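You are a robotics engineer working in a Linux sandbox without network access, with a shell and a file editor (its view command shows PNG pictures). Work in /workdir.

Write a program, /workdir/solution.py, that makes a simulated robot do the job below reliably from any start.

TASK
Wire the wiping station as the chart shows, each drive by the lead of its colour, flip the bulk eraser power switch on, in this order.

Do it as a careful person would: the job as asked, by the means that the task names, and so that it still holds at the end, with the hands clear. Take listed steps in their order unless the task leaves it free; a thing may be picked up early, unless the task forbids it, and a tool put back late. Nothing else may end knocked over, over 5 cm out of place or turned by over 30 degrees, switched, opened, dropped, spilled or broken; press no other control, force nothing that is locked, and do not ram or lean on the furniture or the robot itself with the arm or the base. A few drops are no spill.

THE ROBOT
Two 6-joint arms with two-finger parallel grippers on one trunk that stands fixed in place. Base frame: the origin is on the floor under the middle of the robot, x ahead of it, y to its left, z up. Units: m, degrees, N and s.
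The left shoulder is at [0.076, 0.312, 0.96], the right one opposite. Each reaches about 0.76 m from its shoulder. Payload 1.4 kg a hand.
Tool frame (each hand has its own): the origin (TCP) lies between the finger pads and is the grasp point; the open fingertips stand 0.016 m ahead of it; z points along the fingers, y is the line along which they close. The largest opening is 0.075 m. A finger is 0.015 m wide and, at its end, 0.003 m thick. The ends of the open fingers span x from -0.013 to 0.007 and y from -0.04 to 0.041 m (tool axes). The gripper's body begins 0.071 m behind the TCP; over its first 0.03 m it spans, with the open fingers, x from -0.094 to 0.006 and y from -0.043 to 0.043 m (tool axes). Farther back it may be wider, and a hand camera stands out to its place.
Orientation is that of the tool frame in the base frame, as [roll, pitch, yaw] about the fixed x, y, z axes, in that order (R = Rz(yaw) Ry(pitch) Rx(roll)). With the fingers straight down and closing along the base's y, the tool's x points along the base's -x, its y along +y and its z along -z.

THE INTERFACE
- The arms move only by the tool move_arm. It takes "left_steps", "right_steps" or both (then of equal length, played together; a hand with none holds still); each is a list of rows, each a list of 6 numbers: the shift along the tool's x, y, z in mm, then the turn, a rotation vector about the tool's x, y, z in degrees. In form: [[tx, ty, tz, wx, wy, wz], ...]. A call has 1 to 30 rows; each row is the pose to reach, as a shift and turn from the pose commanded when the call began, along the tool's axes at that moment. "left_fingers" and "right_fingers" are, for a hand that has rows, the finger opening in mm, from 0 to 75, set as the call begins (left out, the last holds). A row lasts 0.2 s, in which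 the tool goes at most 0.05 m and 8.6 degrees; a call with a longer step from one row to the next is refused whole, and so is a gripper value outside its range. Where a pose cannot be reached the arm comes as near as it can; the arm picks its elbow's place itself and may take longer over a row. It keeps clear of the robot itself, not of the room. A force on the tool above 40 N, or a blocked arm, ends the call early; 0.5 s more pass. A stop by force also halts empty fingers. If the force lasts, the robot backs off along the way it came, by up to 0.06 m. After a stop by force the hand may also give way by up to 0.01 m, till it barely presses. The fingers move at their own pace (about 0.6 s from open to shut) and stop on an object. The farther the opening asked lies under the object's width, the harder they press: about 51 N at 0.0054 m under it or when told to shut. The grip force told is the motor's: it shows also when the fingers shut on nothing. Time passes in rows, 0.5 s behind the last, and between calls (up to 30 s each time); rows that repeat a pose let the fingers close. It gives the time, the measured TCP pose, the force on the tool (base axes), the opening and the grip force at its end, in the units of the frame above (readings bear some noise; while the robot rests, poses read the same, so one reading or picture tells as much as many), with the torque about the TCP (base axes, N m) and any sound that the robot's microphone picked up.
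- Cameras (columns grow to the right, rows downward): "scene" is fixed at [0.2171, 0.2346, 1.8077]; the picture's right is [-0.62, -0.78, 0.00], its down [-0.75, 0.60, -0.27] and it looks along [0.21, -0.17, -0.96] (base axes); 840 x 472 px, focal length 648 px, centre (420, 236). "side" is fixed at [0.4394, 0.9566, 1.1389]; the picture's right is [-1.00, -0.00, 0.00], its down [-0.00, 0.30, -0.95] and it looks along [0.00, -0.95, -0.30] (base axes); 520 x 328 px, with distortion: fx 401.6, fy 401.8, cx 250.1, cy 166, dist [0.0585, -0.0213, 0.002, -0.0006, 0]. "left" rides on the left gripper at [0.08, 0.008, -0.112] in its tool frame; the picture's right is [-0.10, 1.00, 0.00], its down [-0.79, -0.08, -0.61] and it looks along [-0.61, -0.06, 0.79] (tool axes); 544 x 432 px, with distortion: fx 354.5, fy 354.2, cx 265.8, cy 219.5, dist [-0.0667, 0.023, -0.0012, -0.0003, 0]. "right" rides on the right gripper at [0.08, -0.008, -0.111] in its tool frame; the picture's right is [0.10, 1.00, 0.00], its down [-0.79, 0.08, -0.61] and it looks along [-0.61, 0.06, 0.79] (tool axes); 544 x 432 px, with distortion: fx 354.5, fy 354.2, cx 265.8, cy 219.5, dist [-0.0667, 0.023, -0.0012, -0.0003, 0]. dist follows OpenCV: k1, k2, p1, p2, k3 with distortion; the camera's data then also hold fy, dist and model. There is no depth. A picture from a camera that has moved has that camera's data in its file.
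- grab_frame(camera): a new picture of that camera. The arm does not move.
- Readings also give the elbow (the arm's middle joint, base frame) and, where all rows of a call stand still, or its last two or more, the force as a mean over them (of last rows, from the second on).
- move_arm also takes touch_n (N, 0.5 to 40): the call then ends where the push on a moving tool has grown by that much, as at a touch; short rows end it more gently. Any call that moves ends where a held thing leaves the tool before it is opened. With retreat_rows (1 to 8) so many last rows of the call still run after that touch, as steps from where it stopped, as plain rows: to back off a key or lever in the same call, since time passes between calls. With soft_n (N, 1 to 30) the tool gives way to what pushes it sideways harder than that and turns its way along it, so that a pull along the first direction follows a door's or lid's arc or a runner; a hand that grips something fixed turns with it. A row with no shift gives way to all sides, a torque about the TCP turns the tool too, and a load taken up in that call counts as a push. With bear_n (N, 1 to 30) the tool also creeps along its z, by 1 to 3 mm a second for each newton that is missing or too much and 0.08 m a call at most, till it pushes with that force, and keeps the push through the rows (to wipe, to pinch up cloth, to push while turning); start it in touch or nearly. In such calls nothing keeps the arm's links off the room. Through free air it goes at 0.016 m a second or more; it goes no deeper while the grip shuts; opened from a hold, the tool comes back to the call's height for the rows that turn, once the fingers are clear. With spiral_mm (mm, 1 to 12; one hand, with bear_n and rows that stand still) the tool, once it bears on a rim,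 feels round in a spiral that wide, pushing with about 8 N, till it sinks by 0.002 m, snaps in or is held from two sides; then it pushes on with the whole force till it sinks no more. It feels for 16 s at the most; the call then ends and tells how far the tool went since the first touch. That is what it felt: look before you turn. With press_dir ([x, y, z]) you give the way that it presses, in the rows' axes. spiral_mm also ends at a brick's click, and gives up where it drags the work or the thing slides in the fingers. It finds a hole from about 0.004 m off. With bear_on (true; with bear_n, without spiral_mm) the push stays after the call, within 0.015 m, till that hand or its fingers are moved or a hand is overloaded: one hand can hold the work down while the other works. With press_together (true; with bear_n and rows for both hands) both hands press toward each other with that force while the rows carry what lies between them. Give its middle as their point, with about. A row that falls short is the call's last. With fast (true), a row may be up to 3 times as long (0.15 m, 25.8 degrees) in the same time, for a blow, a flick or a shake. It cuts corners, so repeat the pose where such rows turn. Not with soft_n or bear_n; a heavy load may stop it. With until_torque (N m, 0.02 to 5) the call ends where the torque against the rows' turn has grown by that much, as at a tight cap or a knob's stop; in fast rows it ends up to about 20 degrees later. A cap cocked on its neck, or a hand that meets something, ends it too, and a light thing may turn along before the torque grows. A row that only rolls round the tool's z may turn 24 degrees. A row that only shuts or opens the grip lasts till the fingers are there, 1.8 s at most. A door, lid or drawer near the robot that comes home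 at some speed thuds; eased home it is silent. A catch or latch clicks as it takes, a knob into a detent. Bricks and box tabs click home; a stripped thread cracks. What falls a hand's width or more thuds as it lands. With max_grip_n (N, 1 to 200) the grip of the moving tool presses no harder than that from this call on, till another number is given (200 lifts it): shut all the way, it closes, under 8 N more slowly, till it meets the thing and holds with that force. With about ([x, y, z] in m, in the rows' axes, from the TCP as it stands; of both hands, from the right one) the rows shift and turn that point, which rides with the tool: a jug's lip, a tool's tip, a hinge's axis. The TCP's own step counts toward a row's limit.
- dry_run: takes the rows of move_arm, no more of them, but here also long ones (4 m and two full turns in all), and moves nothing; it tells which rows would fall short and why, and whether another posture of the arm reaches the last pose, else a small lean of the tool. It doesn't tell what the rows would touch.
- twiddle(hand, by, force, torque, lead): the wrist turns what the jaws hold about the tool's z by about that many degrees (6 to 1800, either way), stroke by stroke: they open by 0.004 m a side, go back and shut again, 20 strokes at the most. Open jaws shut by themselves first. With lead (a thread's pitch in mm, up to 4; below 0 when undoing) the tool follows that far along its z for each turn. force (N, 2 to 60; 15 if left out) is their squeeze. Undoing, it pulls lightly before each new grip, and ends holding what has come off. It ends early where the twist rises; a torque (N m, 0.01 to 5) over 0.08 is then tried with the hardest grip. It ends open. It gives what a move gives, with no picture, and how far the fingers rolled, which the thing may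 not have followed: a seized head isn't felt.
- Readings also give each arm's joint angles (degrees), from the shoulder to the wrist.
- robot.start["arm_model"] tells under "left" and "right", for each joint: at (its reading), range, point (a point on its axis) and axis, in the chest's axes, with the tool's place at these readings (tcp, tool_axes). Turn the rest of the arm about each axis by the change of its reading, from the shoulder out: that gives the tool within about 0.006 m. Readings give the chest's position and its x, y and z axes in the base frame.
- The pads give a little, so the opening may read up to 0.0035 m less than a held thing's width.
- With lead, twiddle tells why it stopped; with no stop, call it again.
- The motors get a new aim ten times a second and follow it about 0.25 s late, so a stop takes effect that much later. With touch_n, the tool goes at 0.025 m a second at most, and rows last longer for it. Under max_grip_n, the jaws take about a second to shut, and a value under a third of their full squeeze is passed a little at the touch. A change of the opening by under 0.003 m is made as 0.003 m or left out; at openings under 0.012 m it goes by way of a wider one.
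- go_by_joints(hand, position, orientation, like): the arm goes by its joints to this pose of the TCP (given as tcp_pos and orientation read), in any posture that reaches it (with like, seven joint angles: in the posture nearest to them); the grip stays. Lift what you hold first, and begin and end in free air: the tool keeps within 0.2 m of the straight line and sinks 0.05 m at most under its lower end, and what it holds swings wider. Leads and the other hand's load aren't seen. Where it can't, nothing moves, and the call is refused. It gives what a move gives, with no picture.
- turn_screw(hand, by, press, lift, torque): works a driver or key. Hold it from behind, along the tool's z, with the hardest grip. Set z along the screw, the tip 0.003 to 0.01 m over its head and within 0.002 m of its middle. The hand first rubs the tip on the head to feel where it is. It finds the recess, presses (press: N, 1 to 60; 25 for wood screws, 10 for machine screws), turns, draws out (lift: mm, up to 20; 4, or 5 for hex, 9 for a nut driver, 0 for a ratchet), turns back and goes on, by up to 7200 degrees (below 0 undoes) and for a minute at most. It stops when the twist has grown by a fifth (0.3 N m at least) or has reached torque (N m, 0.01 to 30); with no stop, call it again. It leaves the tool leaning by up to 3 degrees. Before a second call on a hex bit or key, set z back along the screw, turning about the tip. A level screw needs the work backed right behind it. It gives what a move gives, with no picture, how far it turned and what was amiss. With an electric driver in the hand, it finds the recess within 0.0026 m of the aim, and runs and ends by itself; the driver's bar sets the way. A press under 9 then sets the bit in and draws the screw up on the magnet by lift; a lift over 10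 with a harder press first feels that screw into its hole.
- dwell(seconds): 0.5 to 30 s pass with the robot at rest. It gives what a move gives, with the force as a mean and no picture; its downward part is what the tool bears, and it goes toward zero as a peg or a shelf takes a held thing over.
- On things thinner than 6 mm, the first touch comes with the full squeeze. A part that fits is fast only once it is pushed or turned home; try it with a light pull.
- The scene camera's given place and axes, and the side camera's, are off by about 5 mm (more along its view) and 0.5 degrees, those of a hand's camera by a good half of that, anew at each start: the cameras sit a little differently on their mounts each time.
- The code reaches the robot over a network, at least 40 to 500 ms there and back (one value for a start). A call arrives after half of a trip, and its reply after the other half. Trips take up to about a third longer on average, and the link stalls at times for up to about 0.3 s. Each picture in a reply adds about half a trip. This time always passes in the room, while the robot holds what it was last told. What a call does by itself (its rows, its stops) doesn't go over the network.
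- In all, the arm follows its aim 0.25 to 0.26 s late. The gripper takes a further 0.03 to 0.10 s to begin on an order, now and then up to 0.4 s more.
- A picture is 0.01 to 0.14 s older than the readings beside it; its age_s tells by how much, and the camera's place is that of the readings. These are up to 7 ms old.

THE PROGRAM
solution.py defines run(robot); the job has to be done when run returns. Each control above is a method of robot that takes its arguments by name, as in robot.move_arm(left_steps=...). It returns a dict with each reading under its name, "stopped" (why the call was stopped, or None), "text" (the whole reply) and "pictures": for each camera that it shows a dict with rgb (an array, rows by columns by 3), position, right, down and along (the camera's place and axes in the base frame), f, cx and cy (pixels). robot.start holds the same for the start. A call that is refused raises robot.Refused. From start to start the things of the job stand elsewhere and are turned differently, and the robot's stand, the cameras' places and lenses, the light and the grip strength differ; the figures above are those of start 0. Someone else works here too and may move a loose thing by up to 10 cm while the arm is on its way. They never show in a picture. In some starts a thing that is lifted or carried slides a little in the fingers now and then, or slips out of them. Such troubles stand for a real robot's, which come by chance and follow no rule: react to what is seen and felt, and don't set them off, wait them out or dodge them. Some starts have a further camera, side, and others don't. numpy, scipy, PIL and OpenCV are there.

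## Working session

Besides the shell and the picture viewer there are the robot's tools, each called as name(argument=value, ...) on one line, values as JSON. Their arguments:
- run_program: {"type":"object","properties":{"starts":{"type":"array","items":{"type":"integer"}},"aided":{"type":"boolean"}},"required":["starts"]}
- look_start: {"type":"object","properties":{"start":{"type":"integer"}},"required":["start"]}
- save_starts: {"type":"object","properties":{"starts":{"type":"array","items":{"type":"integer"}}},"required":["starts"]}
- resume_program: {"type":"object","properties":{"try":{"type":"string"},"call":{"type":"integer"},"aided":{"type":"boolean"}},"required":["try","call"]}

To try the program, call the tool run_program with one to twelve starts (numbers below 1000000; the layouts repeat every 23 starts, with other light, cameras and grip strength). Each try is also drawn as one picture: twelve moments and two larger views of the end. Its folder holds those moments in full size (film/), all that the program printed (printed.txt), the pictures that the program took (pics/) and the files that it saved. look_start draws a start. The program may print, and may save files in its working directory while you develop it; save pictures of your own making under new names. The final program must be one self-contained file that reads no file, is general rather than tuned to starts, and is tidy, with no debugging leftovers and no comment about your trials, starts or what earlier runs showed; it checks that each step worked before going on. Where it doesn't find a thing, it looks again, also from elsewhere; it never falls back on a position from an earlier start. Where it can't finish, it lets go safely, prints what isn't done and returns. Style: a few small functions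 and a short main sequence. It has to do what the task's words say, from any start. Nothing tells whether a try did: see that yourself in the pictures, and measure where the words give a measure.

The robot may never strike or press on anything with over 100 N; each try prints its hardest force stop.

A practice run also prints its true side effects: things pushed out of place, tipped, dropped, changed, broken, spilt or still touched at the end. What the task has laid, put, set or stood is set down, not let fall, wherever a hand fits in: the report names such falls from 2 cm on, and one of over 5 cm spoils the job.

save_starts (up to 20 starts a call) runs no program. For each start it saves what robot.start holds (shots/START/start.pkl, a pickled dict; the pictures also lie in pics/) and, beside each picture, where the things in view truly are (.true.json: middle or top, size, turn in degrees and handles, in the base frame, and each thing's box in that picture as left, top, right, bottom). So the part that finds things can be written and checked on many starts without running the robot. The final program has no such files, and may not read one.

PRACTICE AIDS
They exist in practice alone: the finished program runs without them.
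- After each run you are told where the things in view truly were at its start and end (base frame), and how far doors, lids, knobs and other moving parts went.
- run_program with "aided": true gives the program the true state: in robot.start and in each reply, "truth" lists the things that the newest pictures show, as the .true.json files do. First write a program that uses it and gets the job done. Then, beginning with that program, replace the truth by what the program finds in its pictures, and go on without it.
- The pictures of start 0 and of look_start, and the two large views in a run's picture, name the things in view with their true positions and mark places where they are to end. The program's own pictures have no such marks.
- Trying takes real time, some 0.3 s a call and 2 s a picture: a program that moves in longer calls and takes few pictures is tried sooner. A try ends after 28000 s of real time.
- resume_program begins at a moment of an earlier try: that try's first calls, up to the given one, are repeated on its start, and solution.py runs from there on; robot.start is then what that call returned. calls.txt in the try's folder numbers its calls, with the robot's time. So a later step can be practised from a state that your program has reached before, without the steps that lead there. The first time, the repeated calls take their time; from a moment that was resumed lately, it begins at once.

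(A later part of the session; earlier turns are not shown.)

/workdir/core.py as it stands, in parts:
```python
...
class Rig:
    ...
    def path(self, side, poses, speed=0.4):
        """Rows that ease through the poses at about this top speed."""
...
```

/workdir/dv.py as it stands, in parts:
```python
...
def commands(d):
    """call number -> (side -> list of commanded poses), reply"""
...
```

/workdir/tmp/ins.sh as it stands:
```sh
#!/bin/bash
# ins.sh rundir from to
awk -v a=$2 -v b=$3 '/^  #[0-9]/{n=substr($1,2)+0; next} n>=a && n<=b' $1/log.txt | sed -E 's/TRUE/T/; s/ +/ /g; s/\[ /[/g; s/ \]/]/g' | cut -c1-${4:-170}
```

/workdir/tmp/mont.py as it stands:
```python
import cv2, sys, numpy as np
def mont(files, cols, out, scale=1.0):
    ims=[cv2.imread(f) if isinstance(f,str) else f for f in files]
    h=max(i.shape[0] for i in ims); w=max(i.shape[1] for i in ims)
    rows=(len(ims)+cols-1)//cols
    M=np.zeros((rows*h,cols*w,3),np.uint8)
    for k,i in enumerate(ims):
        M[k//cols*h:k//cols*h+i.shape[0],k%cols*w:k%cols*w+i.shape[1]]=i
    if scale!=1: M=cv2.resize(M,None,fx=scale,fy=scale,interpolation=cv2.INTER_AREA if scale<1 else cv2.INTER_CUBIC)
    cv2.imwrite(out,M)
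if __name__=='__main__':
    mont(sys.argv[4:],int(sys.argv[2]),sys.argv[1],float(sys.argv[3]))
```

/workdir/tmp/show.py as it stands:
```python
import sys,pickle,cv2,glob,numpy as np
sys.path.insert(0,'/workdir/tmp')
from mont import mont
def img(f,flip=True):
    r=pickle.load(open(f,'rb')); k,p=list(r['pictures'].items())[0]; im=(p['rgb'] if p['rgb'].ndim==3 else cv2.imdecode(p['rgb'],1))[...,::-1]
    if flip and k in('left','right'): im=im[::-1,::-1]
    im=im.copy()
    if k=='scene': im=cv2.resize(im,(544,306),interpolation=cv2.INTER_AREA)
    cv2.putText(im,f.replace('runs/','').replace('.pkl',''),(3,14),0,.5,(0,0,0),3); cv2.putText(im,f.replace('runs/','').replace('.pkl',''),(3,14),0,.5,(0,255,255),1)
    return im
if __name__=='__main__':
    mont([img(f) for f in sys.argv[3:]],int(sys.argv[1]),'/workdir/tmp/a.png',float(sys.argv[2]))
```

View /workdir/tmp/a.png

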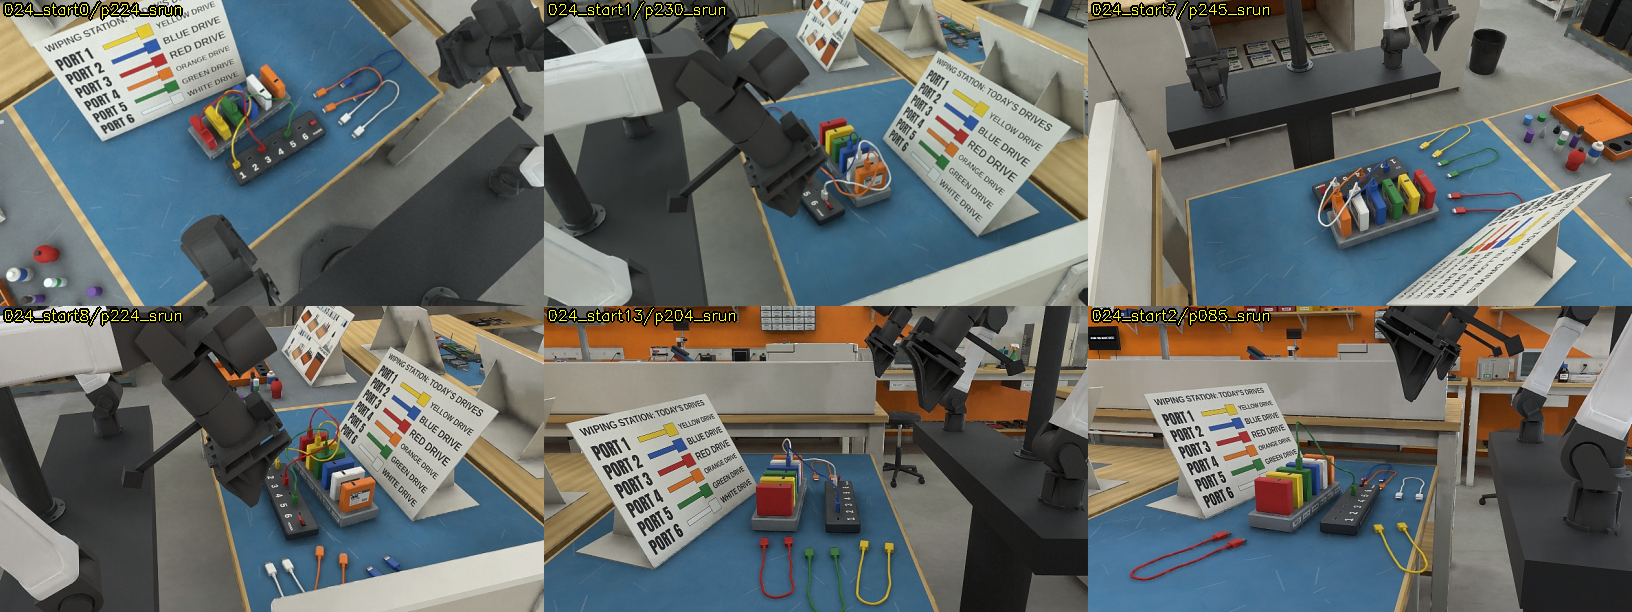

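```bash
cd /workdir && cat > tmp/i7.py <<'EOF'
import re,sys,glob,numpy as np
for d in sys.argv[1:]:
    cur=None; out=[]
    for l in open(d+'/log.txt'):
        if l.startswith('  #'): continue
        m=re.match(r'\s+(\w+) (drive|hub) (\d+)_(\w)(\w+) q ([\d.]+).*miss \[(.*?)\] \[(.*?)\] ?(\w*) ?(?:TRUE \[(.*?)\] y(\S+) t(\d+))?',l)
        if m:
            if (m[1],m[2])!=cur: cur=(m[1],m[2]); out.append([f"{d[-2:].strip('t')} {m[1][:3]} {m[2][0]} {m[4]}{m[3]} q{m[6]}"])
            x=[float(a) for a in m[7].split()]
            if m[5]=='gauge': continue
            t=f"/{float(m[10].split(',')[2])*1000-(866 if m[2]=='drive' else 790):.0f}" if m[10] else ''
            out[-1].append(f"{m[5][0].upper()}({x[0]:.0f},{x[1]:.1f},{x[2]:.1f}{t})"+('!' if 'snap' in l else ''))
        elif l.startswith('   held'): out[-1].append(f"h{float(l.split()[1]):.1f}")
        elif 'shift' in l and 'level' in l: out[-1].append("s"+l.split('[')[1].split()[0])
    for o in out: print(' '.join(o)[:330])
EOF
python3 tmp/i7.py runs/024_start*
```

```text
0 yel d l060 q1.01 h-1.1 L(4,2.2,0.6/0) s3.4 L(4,1.9,0.0/0) L(4,1.7,0.0/0) L(6,-0.9,-0.1/0) D(-0,-0.1,-3.8/-4) S(-1,-0.2,-8.4/-9)!
0 yel h r079 q0.97 h-4.5 L(5,-1.9,-0.3/0) s-1.6 L(3,-0.5,-0.0/0) D(-1,-0.1,-3.5/-4) S(-2,-0.0,-9.1/-9)!
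0 gre d l139 q0.98 h-3.5 L(3,1.8,0.2/0) s0.7 L(4,1.2,-0.0/0) D(-1,0.2,-4.2/-5) S(-1,0.0,-8.7/-9)!
0 gre h r154 q0.90 h-2.9 L(4,-1.1,0.1/0) s0.8 D(-3,-0.2,-4.0/-3) S(-4,-0.4,-9.2/-9)!
0 red d l200 q0.99 h-1.7 L(2,1.1,0.2/0) s1.2 D(-1,0.1,-4.4/-5) S(-0,-0.0,-8.6/-9)!
0 red h r213 q0.79 h-7.1 L(4,-0.1,-0.2/0) s-0.9 D(-1,-0.2,-4.8/-5) S(0,-0.4,-9.0/-9)!
1 whi d l075 q0.96 h-1.7 L(3,0.3,0.5/0) s2.3 D(-1,0.0,-3.8/-4) S(-1,0.0,-8.8/-9)!
1 whi h r088 q0.94 h-2.5 L(-1,-0.1,-2.0/-2) s0. L(-1,-0.3,-1.5/-3) L(-1,-0.3,-1.8/-3) S(-3,0.3,-8.5/-9)!
1 blu d l137 q1.09 h-4.3 L(4,0.5,0.3/0) s1.3 D(-0,0.1,-4.9/-5) S(-0,0.1,-8.8/-9)!
1 blu h r150 q0.95 h1.1 L(3,-1.0,0.2/0) s1.4 D(-4,-0.2,-5.0/-4) S(-4,0.4,-8.0/-9)!
1 ora d l206 q0.85 h-4.1 L(3,0.3,0.4) s1.5 D(-2,-0.0,-4.7) S(-3,0.0,-8.8)!
1 ora h r219 q0.75 h-2.7 L(4,0.1,0.3) s1.5 D(-4,-0.4,-3.6) S(-5,-0.7,-8.8)!
1 yel d l278 q0.94 h-0.5 L(-2,4.9,0.4/0) s2.
13 whi d l067 q0.96 h-2.7 L(5,-1.2,0.6/0) s2.6 L(8,-0.1,-0.0/0) D(-3,0.1,-3.9/-4) S(-3,0.3,-9.0/-9)!
13 whi h r082 q0.91 h0.9 L(5,0.4,-0.1/0) s-0.6 D(0,0.4,-4.3/-4) S(-0,0.6,-9.0/-9)!
13 blu d l150 q1.02 h-2.7 L(5,1.5,1.0/0) s2.9 L(5,0.4,0.0/0) D(-2,0.7,0.0/0) L(4,0.6,-0.1/-1) D(-2,0.8,-0.1/0) L(3,-1.3,-0.2/0) L(5,1.1,-0.2/0) D(-0,1.2,-0.2/0) h-2.5 L(9,0.8,0.9/0) s2.7 D(-1,1.6,-0.0/0) L(8,2.0,-0.0/0) L(8,0.7,-0.0/0) D(-4,0.2,-3.6/-4) S(-4,0.3,-9.1/-9)!
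13 blu h r189 q0.86 h-1.7 L(3,-0.3,0.6/0) s3.2 D(-3,0.1,-2.6/-3) S(-3,0.2,-2.7/-3) S(-3,0.0,-2.8/-3) S(-4,0.6,-9.8/-9)!
13 ora d r258 q0.83 h-0.5 L(4,-0.4,0.6) s3.9 D(-4,-0.2,-3.7) S(-4,-0.0,-8.7)!
13 ora h l271 q0.70 h-3.7 L(5,1.1,0.4) s1.5 D(-2,0.4,-2.7) S(0,0.8,-9.0)!
15 ora d l198 q0.88 h-1.5 L(4,-0.6,0.9) s2.6 D(-3,-1.1,-0.1) L(3,0.3,0.0) D(-0,0.2,-0.1) L(4,0.8,0.0) D(4,0.7,-0.1) L(5,0.3,-0.0) D(-1,-0.1,-0.0) L(4,-0.2,-0.1) D(1,-0.4,-0.1) h-1.5 L(9,0.1,0.8) s2.5 D(-5,-0.1,-4.4) S(-5,-0.0,-8.9)!
15 ora h r235 q0.76 h-1.5 L(5,1.2,0.5) s3. L(6,-2.3,-0.1) L(5,-0.7,-0.1) D(-4,-0.6,-4.0) S(-5,-0.9,-8.9)!
2 gre d l061 q1.02 h1.5 L(2,0.3,-1.7/-2) s0. D(2,-0.1,-2.4/-4) S(2,-0.0,-7.6/-9)!
2 gre h r074 q0.75 h-0.3 L(4,0.3,-0.0/0) s-0.1 D(-3,-0.1,-4.8/-4) S(-3,-0.0,-8.9/-9)!
2 whi d l162 q0.83 h-1.1 L(4,2.3,0.2/0) s1.3 L(5,2.0,-0.0/0) L(4,0.4,0.0/0) D(2,0.1,-2.4/-3) S(1,0.0,-8.9/-9)!
2 whi h r179 q0.78 h0.1 L(-0,-0.7,-2.0/-3) s0. L(0,-0.6,-1.1/-3) D(0,-0.6,-1.2/-3) L(0,-0.6,-1.2/-3) D(0,-0.6,-1.3/-3) L(0,-0.4,-1.3/-3) D(0,-0.5,-1.3/-3) L(1,-0.4,-1.3/-3) D(0,-0.5,-1.4/-3) h0.1 L(20,-4.7,-17.3/-18) s0. S(22,-5.9,-16.9/-19) S(22,-4.9,-17.3/-19)
2 whi d l220 q0.88 U(-87,32.6,41.2/-9) U(-84,30.7,36.5/-9)
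7 ora d l062 q0.94 h-3.9 L(3,2.2,0.3) s1.3 L(4,0.1,0.0) D(-2,-0.0,-7.4) S(-2,0.1,-8.7)!
7 ora h r077 q0.98 h0.7 L(4,-0.8,-1.6) s0. D(4,-0.6,-1.1) L(4,-0.6,-0.7) D(4,-0.5,-1.7) S(4,-0.3,-6.7) S(3,-0.3,-8.6)!
7 blu d l131 q1.11 h-3.9 L(3,2.2,0.4/0) s1.5 L(5,0.5,-0.0/0) D(-1,0.3,-3.8/-4) S(-1,0.2,-8.9/-9)!
7 blu h r146 q0.82 h1.9 L(4,-1.4,-1.3/-1) s-3.8 L(5,0.9,0.7/0) D(0,0.4,-1.7/-3) L(1,0.9,-0.5/-2) D(0,-0.1,-1.7/-3) L(1,0.5,-0.5/-2) D(-1,0.1,-1.8/-3) S(0,0.3,-4.3/-5) S(-1,-0.3,-4.6/-6) S(-1,2.5,-7.4/-8)!
7 whi d l215 q0.92 h-5.1 L(3,2.1,0.3/0) s1.2 L(4,1.3,0.1/0) L(5,0.8,0.0/0) D(-1,-0.1,-4.3/-5) S(-1,0.2,-8.8/-9)!
7 whi h r232 q0.87 h1.1 L(5,-1.0,-0.9/-1) s-3.4 D(-0,-0.6,-1.9/-3) S(-2,-0.0,-6.6/-7) S(-14,-0.3,-8.4/-9)!
8 yel d l069 q1.00 h0.1 L(4,1.3,0.3/0) s2. L(6,1.2,-0.0/0) D(-3,0.1,-4.5/-5) S(-3,0.1,-8.5/-9)!
8 yel h r084 q1.04 h0.9 L(11,-2.8,-0.7/0) s-3.9 L(3,-0.0,-3.0/-3) S(1,-0.4,-8.9/-9)!
8 gre d r133 q0.99 h-1.9 L(2,0.1,-1.8/-2) s0. D(2,-0.0,-3.0/-4) S(2,-0.2,-7.8/-9)!
8 gre h l146 q0.91 h-1.3 L(4,2.0,0.0/0) s0.1 L(5,-0.2,0.0/0) D(-3,-0.5,-2.6/-3) S(-2,0.6,-8.9/-9)!
8 red d l192 q0.95 h-0.1 L(3,2.0,-0.0/0) s-0.2 L(5,1.1,-0.1/0) D(-3,0.4,-3.9/-4) S(-3,0.2,-7.1/-8) S(-3,0.2,-8.9/-9)!
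8 red h r209 q0.82 h-1.7 L(3,-0.8,-0.9/0) s-3.1 L(4,0.2,-1.3/-2) D(4,0.1,-2.0/-2) S(4,-0.1,-4.3/-5) S(3,-0.1,-8.4/-9)!
9 ora d r060 q0.92 h0.7 L(3,0.2,-2.7) s0. D(2,-0.1,-3.7) S(3,-0.1,-8.2)!
9 ora h l073 q1.04 h-5.9 L(5,0.5,0.2) s0.6 D(-3,0.1,-2.4) S(-3,-0.0,-4.8) S(-3,0.1,-8.8)!
9 blu d l121 q1.11 h-4.1 L(3,1.1,0.5/0) s2.4 D(-1,0.2,-2.7/-3) S(-1,0.1,-4.8/-5) S(-1,0.2,-8.9/-9)!
9 blu h r136 q0.79 h3.5 L(4,-0.1,-0.1/0) s-0.8 D(-0,-1.5,-3.7/-3) S(-0,-1.8,-6.2/-7) S(0,-1.7,-7.4/-7) S(1,-1.2,-8.2/-8) S(-0,-1.3,-9.3/-8) h2.7 L(9,1.7,-1.0/0) s-3.7 D(-4,1.0,-0.3/0) L(7,-2.2,-0.2/0) L(10,2.7,0.1/0) L(8,1.2,-0.0/0) D(-4,0.3,-0.4/0) L(7,1.8,-0.2/0) D(-5,-0.1,0.1/0) h2.9 L(8,-0.2,-1.0/0) s-3.8 D(-5,-1.6,-0.1/0) L
9 blu d l199 q1.00 U(-38,11.3,17.2/-9) U(-22,8.7,6.2/-9)
```

```bash
cd /workdir && c() { grep -E "^  #($2) " runs/024_start$1/log.txt | sed -E 's/\([0-9]+s\) //; s/ +/ /g' | cut -c1-${3:-200}; }; echo "-- 1 touch"; c 1 '3[0-9]|4[0-2]' 150; tmp/ins.sh runs/024_start1 28 45 120| grep touch; echo "-- 8 touch"; c 8 '3[0-9]|4[0-9]' 150;  tmp/ins.sh runs/024_start8 28 45 120| grep touch; echo "-- 9 grip higher"; c 9 '14[3-9]|15[0-7]' 150; echo "-- 2 unplug"; c 2 '21[0-9]|22[0-9]' 170; grep -h 'touch' runs/024_start*/log.txt | grep -v '^  #' | grep -v EVENT | cut -c1-80
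```

```text
-- 1 touch
 #30 move t=35.4 r:[0.3863, -0.2862, 0.8271] w=0.0749 F=[4.6, 0.4, -1.8] pinch 
 #32 move t=36.8 r:[0.3961, -0.2866, 0.7958] w=0.0359 F=[0.4, -0.1, 1.9] pinch 
 #33 move t=38.2 r:[0.3926, -0.286, 0.758] w=0.0359 F=[-0.5, 0.0, 1.0] touch_table stopped in row 3 (right hand): the force on the tool passed its lim
 #34 go_b t=39.0 r:[0.3925, -0.2859, 0.7581] w=0.0359 F=[0.3, -0.2, 1.0] touch_table 
 #35 move t=39.9 r:[0.3927, -0.2863, 0.7569] w=0.0359 F=[-1.3, -1.4, 11.3] touch_table 
 #36 move t=41.2 r:[0.3922, -0.286, 0.7565] w=0.002 F=[-4.1, -1.4, 15.6] pinch 
 #37 move t=42.6 r:[0.3902, -0.2859, 0.8097] w=0.002 F=[1.0, 0.8, -2.1] pinch 
 #38 move t=44.1 r:[0.4641, -0.28, 0.9505] w=0.002 F=[-1.6, -0.7, -2.5] hand_over 
 #39 move t=47.9 l:[0.3667, 0.1368, 0.9804] w=0.0749 F=[0.8, 0.2, 2.8] r:[0.3518, -0.0011, 1.1155] w=0.0016 F=[-0.7, -1.0, 2.9] hand_over 
 #40 move t=48.6 l:[0.3681, 0.1357, 0.981] w=0.0749 F=[1.0, 0.7, 2.0] spot 
 #41 dwel t=50.2 spot 
EVENT 33 touch_table stopped in row 3 (right hand): the force on the tool passed its limit at 40 N (the readings are fro
 touch 0.7347 off [0.0003 0.0024 -0.] 36.0
-- 8 touch
 #30 move t=39.6 l:[0.3509, 0.3731, 0.8219] w=0.075 F=[3.3, 1.1, -1.5] pinch 
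 #32 move t=41.3 l:[0.3556, 0.3743, 0.7894] w=0.0234 F=[-0.2, -0.9, 2.0] pinch 
 #33 move t=42.9 l:[0.3505, 0.3721, 0.7519] w=0.0234 F=[-0.3, -0.5, 1.6] touch_table stopped in row 3 (left hand): the force on the tool passed its li
 #34 go_b t=43.7 l:[0.3505, 0.3721, 0.7519] w=0.0234 F=[0.1, 0.6, 1.9] touch_table 
 #35 move t=44.8 l:[0.3509, 0.3718, 0.7514] w=0.0232 F=[-4.0, -1.0, 13.4] touch_table 
 #36 move t=46.2 l:[0.3516, 0.3717, 0.7513] w=0.0019 F=[-5.1, 0.1, 17.7] pinch 
 #37 move t=47.6 l:[0.3497, 0.3711, 0.805] w=0.0019 F=[-1.0, 0.2, -2.8] pinch 
 #38 move t=49.5 l:[0.4474, 0.3717, 0.9533] w=0.0019 F=[-6.7, -1.3, -2.4] hand_over 
 #39 move t=54.0 l:[0.3592, 0.079, 1.0982] w=0.0019 F=[-0.9, -0.3, 2.8] r:[0.3674, -0.053, 0.992] w=0.075 F=[-0.1, -0.5, 2.3] hand_over 
 #40 move t=54.8 r:[0.3678, -0.052, 0.9925] w=0.075 F=[-0.7, -1.7, 1.5] spot 
 #41 dwel t=56.5 spot 
 #43 move t=63.4 r:[0.3569, 0.0355, 0.9805] w=0.075 F=[-3.5, -5.4, -2.0] spot 
 #45 move t=65.9 r:[0.3316, 0.0336, 1.0013] w=0.075 F=[-0.6, -9.6, -2.5] spot 
 #46 dwel t=67.6 spot 
 #48 move t=73.8 r:[0.3731, -0.0213, 0.9787] w=0.075 F=[-4.4, -2.1, -1.4] spot 
EVENT 33 touch_table stopped in row 3 (left hand): the force on the tool passed its limit at 40 N (the readings are from
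 touch 0.7364 off [0.0004 -0.0012 -0.] 23.73855433964829
-- 9 grip higher
 #143 move t=232.9 r:[0.452, 0.1377, 0.7876] w=0.0161 F=[1.1, 0.8, -1.8] seat 
 #145 move t=235.9 r:[0.4514, 0.1381, 0.7873] w=0.0161 F=[-1.8, -5.9, -2.3] seat 
 #147 move t=237.6 r:[0.4514, 0.1385, 0.7878] w=0.026 F=[-1.5, -2.1, 0.3] grip_higher 
 #148 move t=240.7 r:[0.4505, 0.1378, 0.7887] w=0.026 F=[2.1, 3.5, -1.1] grip_higher 
 #149 move t=241.7 r:[0.4511, 0.1372, 0.7889] w=0.016 F=[0.9, 1.1, -0.6] grip_higher 
 #150 move t=244.4 r:[0.4512, 0.1367, 0.7871] w=0.016 F=[-5.9, -7.9, 1.9] seat 
 #152 move t=246.3 r:[0.4485, 0.1385, 0.7862] w=0.016 F=[0.3, 0.6, 3.1] seat stopped in row 5 (right hand): the arm was blocked (hand on something out
 #153 go_b t=247.1 r:[0.45, 0.1381, 0.7877] w=0.016 F=[1.2, 0.9, 1.1] seat 
 #155 move t=249.4 r:[0.4492, 0.1375, 0.7896] w=0.016 F=[6.2, 7.8, -7.6] pull_out 
 #156 move t=251.2 r:[0.4392, 0.1384, 0.7911] w=0.016 F=[3.1, 4.6, -5.2] pull_out 
 #157 move t=253.1 r:[0.439, 0.1416, 0.8272] w=0.016 F=[-0.4, -2.5, 0.3] pull_out 
-- 2 unplug
 #210 move t=374.8 r:[0.4952, -0.0407, 0.7772] w=0.0261 F=[1.5, 1.8, -1.5] grip_higher 
 #211 move t=377.9 r:[0.4929, -0.0412, 0.7808] w=0.0261 F=[-0.3, 0.1, -0.1] grip_higher 
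 #212 move t=379.1 r:[0.493, -0.0413, 0.7809] w=0.0 F=[-0.6, -0.1, -0.7] grip_higher 
 #213 move t=381.9 r:[0.4934, -0.0418, 0.7795] w=0.0 F=[-2.9, -1.6, -0.1] seat 
 #214 move t=383.1 r:[0.4935, -0.0415, 0.7803] w=0.04 F=[-1.8, -1.8, 0.5] hang_again 
 #215 move t=384.9 r:[0.4224, -0.0664, 1.036] w=0.04 F=[1.6, 3.2, 2.1] hang_again 
 #216 move t=387.0 l:[0.477, 0.0189, 0.9272] w=0.036 F=[-3.6, 3.8, 0.3] unplug 
 #217 go_b t=388.0 l:[0.478, 0.0187, 0.929] w=0.036 F=[-0.4, 0.0, 0.3] unplug 
 #218 move t=388.9 l:[0.4788, 0.0179, 0.923] w=0.036 F=[-4.7, 4.6, 0.0] unplug 
 #219 go_b t=389.9 l:[0.4794, 0.0173, 0.9253] w=0.036 F=[0.8, -1.4, 1.1] unplug 
 #221 move t=391.4 l:[0.4812, 0.0165, 0.9189] w=0.036 F=[-3.6, 3.7, 0.7] unplug 
 #222 go_b t=392.4 l:[0.4822, 0.0152, 0.9209] w=0.036 F=[-0.8, 1.8, -0.4] unplug 
 #224 move t=396.9 l:[0.5622, -0.021, 0.8768] w=0.036 F=[-1.1, 0.5, -1.3] unplug 
 #225 move t=398.1 l:[0.5621, -0.0212, 0.8769] w=0.0162 F=[-0.7, 0.6, -0.2] unplug 
 #226 move t=400.1 l:[0.5629, -0.0205, 0.879] w=0.0162 F=[5.1, -2.1, -5.1] pull_out 
 #227 move t=402.1 l:[0.5644, -0.0224, 0.8826] w=0.0162 F=[4.7, -1.1, -7.8] pull_out 
 #228 move t=404.2 l:[0.5661, -0.0221, 0.9134] w=0.0159 F=[-0.5, -0.3, 1.0] pull_out pop
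 #229 move t=406.8 l:[0.4134, 0.1044, 1.0376] w=0.0159 F=[2.1, -2.4, 1.2] r:[0.4095, -0.0737, 1.0155] w=0.04 F=[2.7, 2.8, 2.1] hang_again 
  touch 0.7383 off [-0.0005 -0.001   0.    ] 36.0
  touch 0.7391 off [ 0.003  -0.0024 -0.    ] 25.142789994733114
  touch 0.7388 off [-0.0005  0.0023 -0.    ] 36.0
  touch 0.7384 off [-0.0012  0.      0.    ] 36.0
  touch 0.7347 off [ 0.0003  0.0024 -0.    ] 36.0
  touch 0.7331 off [-0.0021 -0.0008  0.    ] 23.326130379898714
  touch 0.7335 off [ 0.0012 -0.0012  0.    ] 36.0
  touch 0.7378 off [-0.     -0.0013 -0.    ] 36.0
  touch 0.735 off [0.0003 0.0015 0.    ] 36.0
  touch 0.7341 off [ 0.0016 -0.0011  0.    ] 36.0
  touch 0.7339 off [-0.0005 -0.0017  0.    ] 36.0
  touch 0.7359 off [ 0.0001 -0.002   0.    ] 36.0
  touch 0.7356 off [-0.0016 -0.0024  0.    ] 36.0
  touch 0.7363 off [ 0.0006 -0.0005  0.0031] 36.0
  touch 0.7387 off [-0.      0.0017  0.    ] 36.0
  touch 0.7391 off [ 0.0024 -0.0011  0.    ] 36.0
  touch 0.7328 off [-0.0009 -0.0009  0.    ] 24.748632815794764
  touch 0.7322 off [-0.0009 -0.0003  0.    ] 36.0
  touch 0.7353 off [ 0.0002  0.0019 -0.    ] 36.0
  touch 0.7364 off [ 0.0004 -0.0012 -0.    ] 23.73855433964829
  touch 0.7371 off [-0.0003  0.0024 -0.    ] 36.0
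  touch 0.7388 off [-0.0016  0.002   0.0027] 36.0
  touch 0.7346 off [-0.0019 -0.0029  0.0028] 36.0
  touch 0.736 off [-0.0014 -0.0016  0.    ] 36.0
  touch 0.7357 off [-0.0018 -0.0026  0.    ] 36.0
  touch 0.7365 off [ 0.0008 -0.0008  0.    ] 36.0
```

```bash
cd /workdir && cat > tmp/short.py <<'EOF'
import sys,re; sys.path.insert(0,'/workdir')
from dv import *
for d in sys.argv[1:]:
    C=commands(d)
    for n,(rows,r) in C.items():
        t=r.get('text','')
        if 'out of reach' in t or 'clear' in t or r.get('stopped'):
            print(d[-7:],n,{s:(R[-1][:3,3].round(3).tolist(),round(np.degrees(np.arctan2(-R[-1][0,1],R[-1][1,1]))),r[s+'_tcp_pos']) for s,R in rows.items()},t.split('\n')[0][:330])
EOF
python3 tmp/short.py runs/024_start*; tmp/ins.sh runs/024_start8 40 66 140;  tmp/ins.sh runs/024_start13 218 256 140
```

```text
_start0 131 {'left': ([0.329, 0.042, 0.929], -9, [0.33, 0.052, 0.9274])} t: 211.7
_start1 33 {'right': ([0.395, -0.286, 0.747], -90, [0.3926, -0.286, 0.758])} t: 38.2
_start1 51 {'left': ([0.294, 0.011, 0.969], -9, [0.2985, 0.032, 0.9699])} t: 71.5
_start1 117 {'left': ([0.324, 0.044, 0.981], -9, [0.3229, 0.0486, 0.9792])} t: 183.5
_start1 178 {'left': ([0.326, 0.044, 0.981], -9, [0.3258, 0.0487, 0.9785])} t: 278.9
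start13 110 {'left': ([0.33, 0.026, 0.974], -6, [0.3302, 0.0374, 0.9715])} t: 168.7
start13 221 {'left': ([0.371, 0.032, 0.982], -6, [0.3705, 0.0488, 0.9793])} t: 354.8
start13 225 {'left': ([0.324, 0.008, 0.977], 10, [0.3244, 0.0407, 0.9744])} t: 361.0
start15 45 {'left': ([0.324, 0.025, 0.965], -7, [0.3229, 0.0308, 0.9657])} t: 61.0
_start2 41 {'right': ([0.343, 0.029, 0.957], 5, [0.3443, 0.0165, 0.9567])} t: 66.8
_start2 216 {'left': ([0.48, -0.017, 0.917], -5, [0.477, 0.0189, 0.9272])} t: 387.0
_start2 218 {'left': ([0.521, -0.019, 0.897], -5, [0.4788, 0.0179, 0.923])} t: 388.9
_start2 221 {'left': ([0.536, -0.019, 0.885], -6, [0.4812, 0.0165, 0.9189])} t: 391.4
_start7 42 {'left': ([0.325, 0.051, 0.969], -6, [0.3231, 0.0548, 0.9664])} t: 63.8
_start7 111 {'left': ([0.325, 0.048, 0.97], -6, [0.3242, 0.053, 0.9674])} t: 189.7
_start8 33 {'left': ([0.352, 0.372, 0.741], 123, [0.3505, 0.3721, 0.7519])} t: 42.9
_start8 43 {'right': ([0.349, 0.052, 0.976], 12, [0.3569, 0.0355, 0.9805])} t: 63.4
_start8 111 {'right': ([0.315, 0.071, 0.972], -3, [0.3247, 0.0419, 0.9755])} t: 186.1
_start9 152 {'right': ([0.451, 0.137, 0.785], 4, [0.4485, 0.1385, 0.7862])} t: 246.3
 hang [0.4313 0.0444 0.8949] 38 1 [0.79 0.92] 042_rspot T [0.435, 0.05, 0.897] y50 t11
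REFUSED go_by_joints spot it found no way there; nothing moved
 hang [0.4464 0.0432 0.906] 116 2 [0.69 0.59] 044_rspot T [0.394, 0.037, 0.892] y44 t4
 hang [0.3938 0.0347 0.8953] 38 3 [1.2 0.96] 047_rspot T [0.397, 0.043, 0.891] y38 t3
 hang [0.3921 0.0268 0.8895] 34 5 [1.15 1.19] 049_rspot T [0.392, 0.037, 0.889] y37 t4
 cross [0.3963 0.0346 0.8892] 36 [3. -1. -0.] 7.7
 hang [0.3866 0.0234 0.8913] 36 4 [1.09 1.05] 051_rspot T [0.389, 0.034, 0.889] y37 t4
 cross [0.391 0.0243 0.8901] 30 [3. -1. -0.] 1.4
CAUGHT 0.0163 0.9 054_rcatch [-3.3 1.8 0.6] [1.6 0.5 0.5] T [0.389, 0.032, 0.888] y33 t4
 hang [0.4041 -0.0077 0.8733] -38 2 [0.9 1.11] 059_lspot T [0.396, 0.022, 0.885] y-20 t13
 hang [0.3977 0.0132 0.8866] -21 12 [1.09 0.97] 061_lspot T [0.396, 0.022, 0.885] y-20 t13
 cross [0.3976 0.0137 0.8847] -24 [-10. -7. 1.] 3.8
 hang [0.3991 0.0058 0.88] -31 3 [0.97 1.05] 063_lspot T [0.396, 0.022, 0.885] y-20 t13
 cross [0.3967 0.0137 0.8854] -25 [-10. -7. 1.] 3.2
CAUGHT 0.0161 0.3 066_lcatch [0.7 -1.3 0.5] [-0.2 0.5 0.2] T [0.398, 0.024, 0.885] y-23 t12
CHECK both 66 107.4
 hang [0.439 0.0231 0.9067] -77 9 [0.87 1.09] 220_lspot 
REFUSED go_by_joints spot it found no way there; nothing moved
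 hang [0.3965 0.0308 0.9014] -15 4 [0.77 0.69] 222_lspot 
 cross [0.4375 0.0143 0.8895] -48 [4. -17. -1.] 26.9
 hang [0.3877 0.0316 0.8999] -38 5 [1.02 1.13] 224_lspot 
 cross [0.3873 0.0356 0.9045] -32 [-4. -1. 0.] 5.1
 hang [0.3863 0.0349 0.9012] -22 4 [1.01 1.08] 227_lspot 
 cross [0.3867 0.0348 0.9013] -35 [-4. -2. 0.] 0.4
CAUGHT 0.016 -3.9 230_lcatch [0.3 -0.1 -0.] [-0.1 0.7 -0.] 
 hang [0.4084 0.0676 0.8672] 21 1 [0.86 0.97] 235_rspot 
 hang [0.4055 0.08 0.8771] 101 2 [0.29 0.29] 237_rspot 
 hang [0.4067 0.037 0.8895] 15 15 [0.88 1.18] 240_rspot 
 hang [0.3975 0.0556 0.8762] 17 2 [0.94 0.97] 242_rspot 
 cross [0.3924 0.0347 0.8904] 6 [14. -4. -1.] 8.3
 hang [0.3977 0.0332 0.8907] 8 15 [1.06 1.2] 244_rspot 
 cross [0.3913 0.0317 0.8904] 6 [13. -4. -0.] 5.4
 hang [0.3969 0.0504 0.8801] 15 2 [0.9 0.8] 246_rspot 
 cross [0.3915 0.0319 0.8907] 5 [13. -4. -1.] 4.4
 present [0. 0. 35.] [0.0035 -0.0019 -0.0157]
 hang [0.3964 0.0398 0.8559] 39 10 [0.9 1.08] 250_rspot 
 hang [0.3948 0.0313 0.8642] 42 13 [0.98 1.14] 252_rspot 
 cross [0.3938 0.0305 0.8628] 43 [13. -5. -1.] 3.6
CAUGHT 0.016 -0.5 255_rcatch [0.3 0.5 0.5] [0.1 0.7 0.1] 
CHECK both 255 414.9
```

```bash
cd /workdir && python3 tmp/show.py 3 0.9 runs/024_start1/p255* runs/024_start13/p119* runs/024_start15/p169* runs/024_start9/p212* runs/024_start9/p214* runs/024_start15/p046*; tmp/ins.sh runs/024_start1 246 265 140; tmp/ins.sh runs/024_start13 106 129 140; tmp/ins.sh runs/024_start15 40 180 140 | grep -vE 'present' | head -70
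```

```text
 hang [0.3717 0.0312 0.8831] 40 10 [0.99 1.08] 250_rspot T [0.378, 0.039, 0.884] y38 t8
 hang [0.3875 0.0253 0.8778] 43 4 [1.01 1.17] 252_rspot T [0.395, 0.037, 0.876] y42 t4
 cross [0.3699 0.0227 0.8877] 64 [9. 2. 0.] 1.6
CAUGHT 0.0 10.9 255_rcatch [0.7 -1.3 -0.5] [0. 0.6 0.2] T [0.394, 0.038, 0.873] y42 t4
 hang [0.3891 0.0246 0.8726] 38 3 [1.01 0.97] 260_rspot T [0.393, 0.038, 0.872] y42 t4
 hang [0.3846 0.0264 0.8743] 45 4 [1.11 1.01] 262_rspot T [0.393, 0.038, 0.871] y42 t4
 cross [0.39 0.0274 0.8715] 41 [4. -1. -0.] 0.7
CAUGHT 0.016 -1.3 265_rcatch [0.4 -1.1 -1.2] [-0. 0.6 -0.2] T [0.394, 0.037, 0.871] y43 t3
 hang [0.3981 0.0182 0.8991] -45 2 [1.02 0.91] 109_lspot T [0.403, 0.033, 0.904] y-43 t4
 hang [0.3943 0.0299 0.8947] -44 4 [1.17 0.99] 112_lspot T [0.4, 0.034, 0.894] y-42 t4
 cross [0.3933 0.0295 0.8996] -43 [-4. -1. 0.] 8.3
 hang [0.3874 0.0293 0.8917] -33 4 [0.94 0.87] 114_lspot T [0.399, 0.034, 0.892] y-42 t4
 cross [0.3867 0.0326 0.8956] -53 [-4. -1. 0.] 4.8
 hang [0.3898 0.0355 0.8926] -45 4 [1.21 1.14] 116_lspot T [0.399, 0.033, 0.89] y-42 t4
 cross [0.3849 0.0362 0.8949] -51 [-4. -1. 0.] 0.4
CAUGHT 0.0 -6.7 119_lcatch [0.7 -0.7 -0.] [-0.1 0.5 -0.2] T [0.395, 0.029, 0.888] y-42 t5
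 hang [0.3907 0.0296 0.8858] -40 4 [0.95 0.82] 124_lspot T [0.398, 0.033, 0.887] y-42 t4
 hang [0.3908 0.0347 0.8875] -43 3 [1.16 1.16] 126_lspot T [0.398, 0.033, 0.887] y-42 t4
 cross [0.3891 0.0348 0.8883] -43 [-4. -1. 0.] 0.0
CAUGHT 0.016 -4.1 129_lcatch [0.1 -2.3 -1.2] [-0.3 0.4 -0.2] T [0.402, 0.037, 0.886] y-41 t2
 hang [0.4012 0.0181 0.8973] -88 4 [0.95 0.5] 044_lspot T [0.401, 0.023, 0.902] y-43 t4
 hang [0.395 0.0295 0.8908] -25 3 [0.8 0.49] 047_lspot T [0.395, 0.025, 0.892] y-42 t4
 hang [0.3778 0.0308 0.8997] -37 5 [0.75 0.39] 050_lspot T [0.395, 0.024, 0.89] y-41 t4
 hang [0.3919 0.0316 0.8879] -43 3 [0.98 0.54] 053_lspot T [0.394, 0.024, 0.888] y-41 t4
 hang [0.3869 0.0328 0.8875] -41 5 [1.13 0.64] 055_lspot T [0.394, 0.024, 0.887] y-41 t4
 cross [0.3869 0.0335 0.8891] -38 [-3. 2. -0.] 2.3
CAUGHT 0.0156 -3.1 058_lcatch [-0.4 -0.8 -0.4] [-0.2 0.4 -0.1] T [0.394, 0.024, 0.886] y-42 t4
 hang [0.3909 0.0332 0.8856] -41 5 [1.15 0.58] 063_lspot T [0.393, 0.024, 0.885] y-41 t4
 hang [0.4032 0.0325 0.8788] -26 3 [0.81 0.42] 065_lspot T [0.393, 0.024, 0.885] y-41 t4
 hang [0.4037 0.027 0.8778] -31 3 [0.77 0.49] 068_lspot T [0.393, 0.024, 0.885] y-41 t4
 hang [0.3905 0.0326 0.8848] -43 3 [0.97 0.54] 071_lspot T [0.393, 0.024, 0.884] y-41 t4
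 hang [0.3865 0.0333 0.8847] -40 5 [1.11 0.61] 073_lspot T [0.393, 0.024, 0.884] y-41 t4
 cross [0.3864 0.0342 0.886] -37 [-4. 2. -0.] 1.8
CAUGHT 0.0156 -5.1 076_lcatch [-0.4 -0.6 -3.3] [0. 0.2 -0.1] T [0.393, 0.025, 0.884] y-42 t4
 hang [0.3906 0.0339 0.8841] -41 5 [1.08 0.57] 081_lspot T [0.393, 0.025, 0.884] y-41 t4
 hang [0.3878 0.0343 0.8854] -48 3 [0.82 0.44] 083_lspot T [0.393, 0.025, 0.883] y-41 t4
 hang [0.391 0.0303 0.8835] -45 2 [0.76 0.47] 086_lspot T [0.393, 0.025, 0.883] y-41 t4
 hang [0.3904 0.0332 0.8835] -44 3 [1.06 0.61] 089_lspot T [0.393, 0.025, 0.883] y-41 t4
 hang [0.3861 0.0334 0.8837] -42 5 [1.15 0.66] 091_lspot T [0.393, 0.025, 0.883] y-41 t4
 cross [0.3858 0.0349 0.8852] -37 [-4. 2. -0.] 1.3
CAUGHT 0.0156 -4.3 094_lcatch [-0.6 -0.2 -2.3] [-0.1 0.3 -0.2] T [0.393, 0.025, 0.883] y-41 t4
 hang [0.3903 0.034 0.8829] -43 5 [1.14 0.57] 099_lspot T [0.393, 0.025, 0.883] y-41 t4
 hang [0.3888 0.0356 0.8841] -47 3 [0.81 0.48] 101_lspot T [0.393, 0.025, 0.883] y-41 t4
 hang [0.4025 0.0282 0.876] -28 2 [0.74 0.5] 104_lspot T [0.393, 0.025, 0.883] y-41 t4
 hang [0.3909 0.0336 0.8826] -42 4 [0.95 0.5] 107_lspot T [0.393, 0.026, 0.883] y-41 t4
 hang [0.3864 0.0345 0.8832] -43 5 [1.13 0.68] 109_lspot T [0.393, 0.026, 0.883] y-41 t4
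 cross [0.3863 0.0354 0.8843] -40 [-4. 1. -0.] 1.3
CAUGHT 0.0161 -3.3 112_lcatch [-0.9 -0.9 -1.7] [-0. 0.3 0.] T [0.393, 0.026, 0.882] y-42 t4
 hang [0.425 0.0824 0.8625] 38 4 [0.75 0.46] 117_rspot T [0.405, 0.027, 0.889] y-2 t9
 hang [0.4111 0.045 0.8759] 18 6 [0.82 0.62] 120_rspot T [0.405, 0.027, 0.889] y-2 t9
 hang [0.4101 0.0276 0.8832] 16 10 [0.74 0.65] 122_rspot T [0.405, 0.027, 0.889] y-2 t9
 hang [0.409 0.0307 0.8857] 13 10 [0.75 0.52] 125_rspot T [0.405, 0.027, 0.889] y-2 t9
 hang [0.4077 0.0289 0.886] -2 9 [0.85 0.73] 128_rspot T [0.405, 0.027, 0.889] y-2 t9
 hang [0.3989 0.0273 0.8859] 1 4 [0.91 0.34] 130_rspot T [0.405, 0.027, 0.889] y-2 t9
 hang [0.4252 0.0837 0.8526] -9 3 [0.7 0.59] 133_rspot T [0.405, 0.027, 0.889] y-2 t9
 hang [0.4195 0.0796 0.857] 37 4 [0.8 0.59] 136_rspot T [0.405, 0.027, 0.889] y-2 t9
 hang [0.4234 0.0886 0.8672] 38 4 [0.73 0.43] 139_rspot T [0.405, 0.027, 0.889] y-2 t9
LAY DOWN left
CHECK done 145 253.4
plan right orange [0.469 -0.234 0.7558] 0.08000000000000004 0.04 [2.3 -91. 0.]
 touch 0.7356 off [-0.0016 -0.0024 0.] 36.0
 pinched 0.0019
 hang [0.4158 0.0352 0.8987] -42 6 [0.91 0.98] 160_lspot 
 hang [0.3975 0.0339 0.8899] -41 4 [0.95 0.74] 162_lspot 
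 cross [0.4157 0.0291 0.887] -43 [2. -9. -0.] 15.3
 hang [0.3887 0.0323 0.8891] -43 6 [1.09 1.14] 164_lspot 
 cross [0.3883 0.0366 0.8929] -50 [-4. -1. 0.] 3.8
 hang [0.3969 0.0364 0.8864] -40 4 [1.03 0.84] 166_lspot 
 cross [0.3872 0.038 0.8913] -44 [-4. -1. 0.] 0.9
CAUGHT 0.0 2.3 169_lcatch [-0.3 -0.4 -1.8] [0.9 0.4 0.5] 
 hang [0.3927 0.0319 0.8845] -43 5 [1.08 1.07] 174_lspot 
 hang [0.3921 0.037 0.8857] -43 4 [1.06 0.94] 176_lspot 
 cross [0.3911 0.0371 0.8866] -43 [-4. -1. 0.] 0.8
CAUGHT 0.0163 -2.5 179_lcatch [-0.2 -0.4 0.2] [0.8 0.6 0.5] Traceback (most recent call last):
  File "/workdir/tmp/show.py", line 12, in <module>
    mont([img(f) for f in sys.argv[3:]],int(sys.argv[1]),'/workdir/tmp/a.png',float(sys.argv[2]))
          ~~~^^^
  File "/workdir/tmp/show.py", line 5, in img
    r=pickle.load(open(f,'rb')); k,p=list(r['pictures'].items())[0]; im=(p['rgb'] if p['rgb'].ndim==3 else cv2.imdecode(p['rgb'],1))[...,::-1]
                  ~~~~^^^^^^^^
FileNotFoundError: [Errno 2] No such file or directory: 'runs/024_start15/p046*'
```

View /workdir/tmp/a.png

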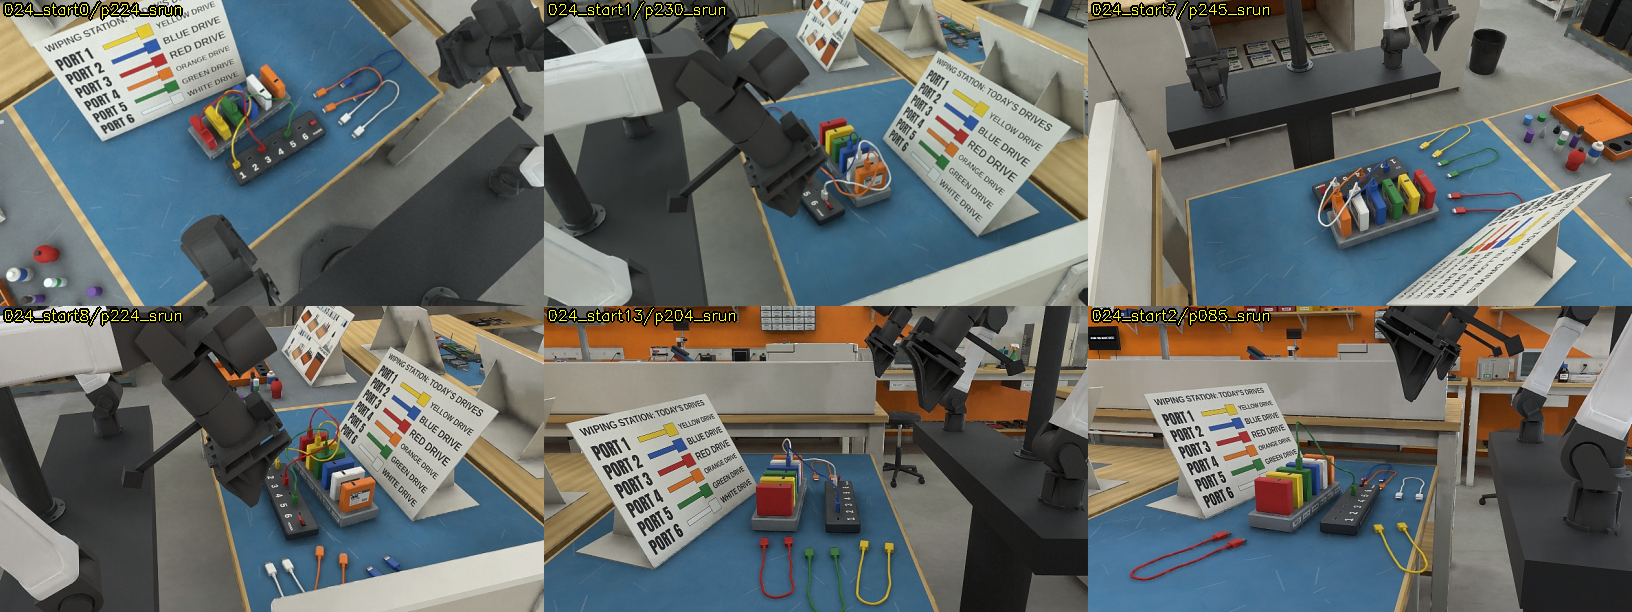

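```bash
cd /workdir && python3 tmp/show.py 3 1.0 runs/024_start15/p047* runs/024_start15/p055* runs/024_start15/p117* runs/024_start15/p128* runs/024_start15/p130* runs/024_start9/p214*
```

```text
(no output)
```

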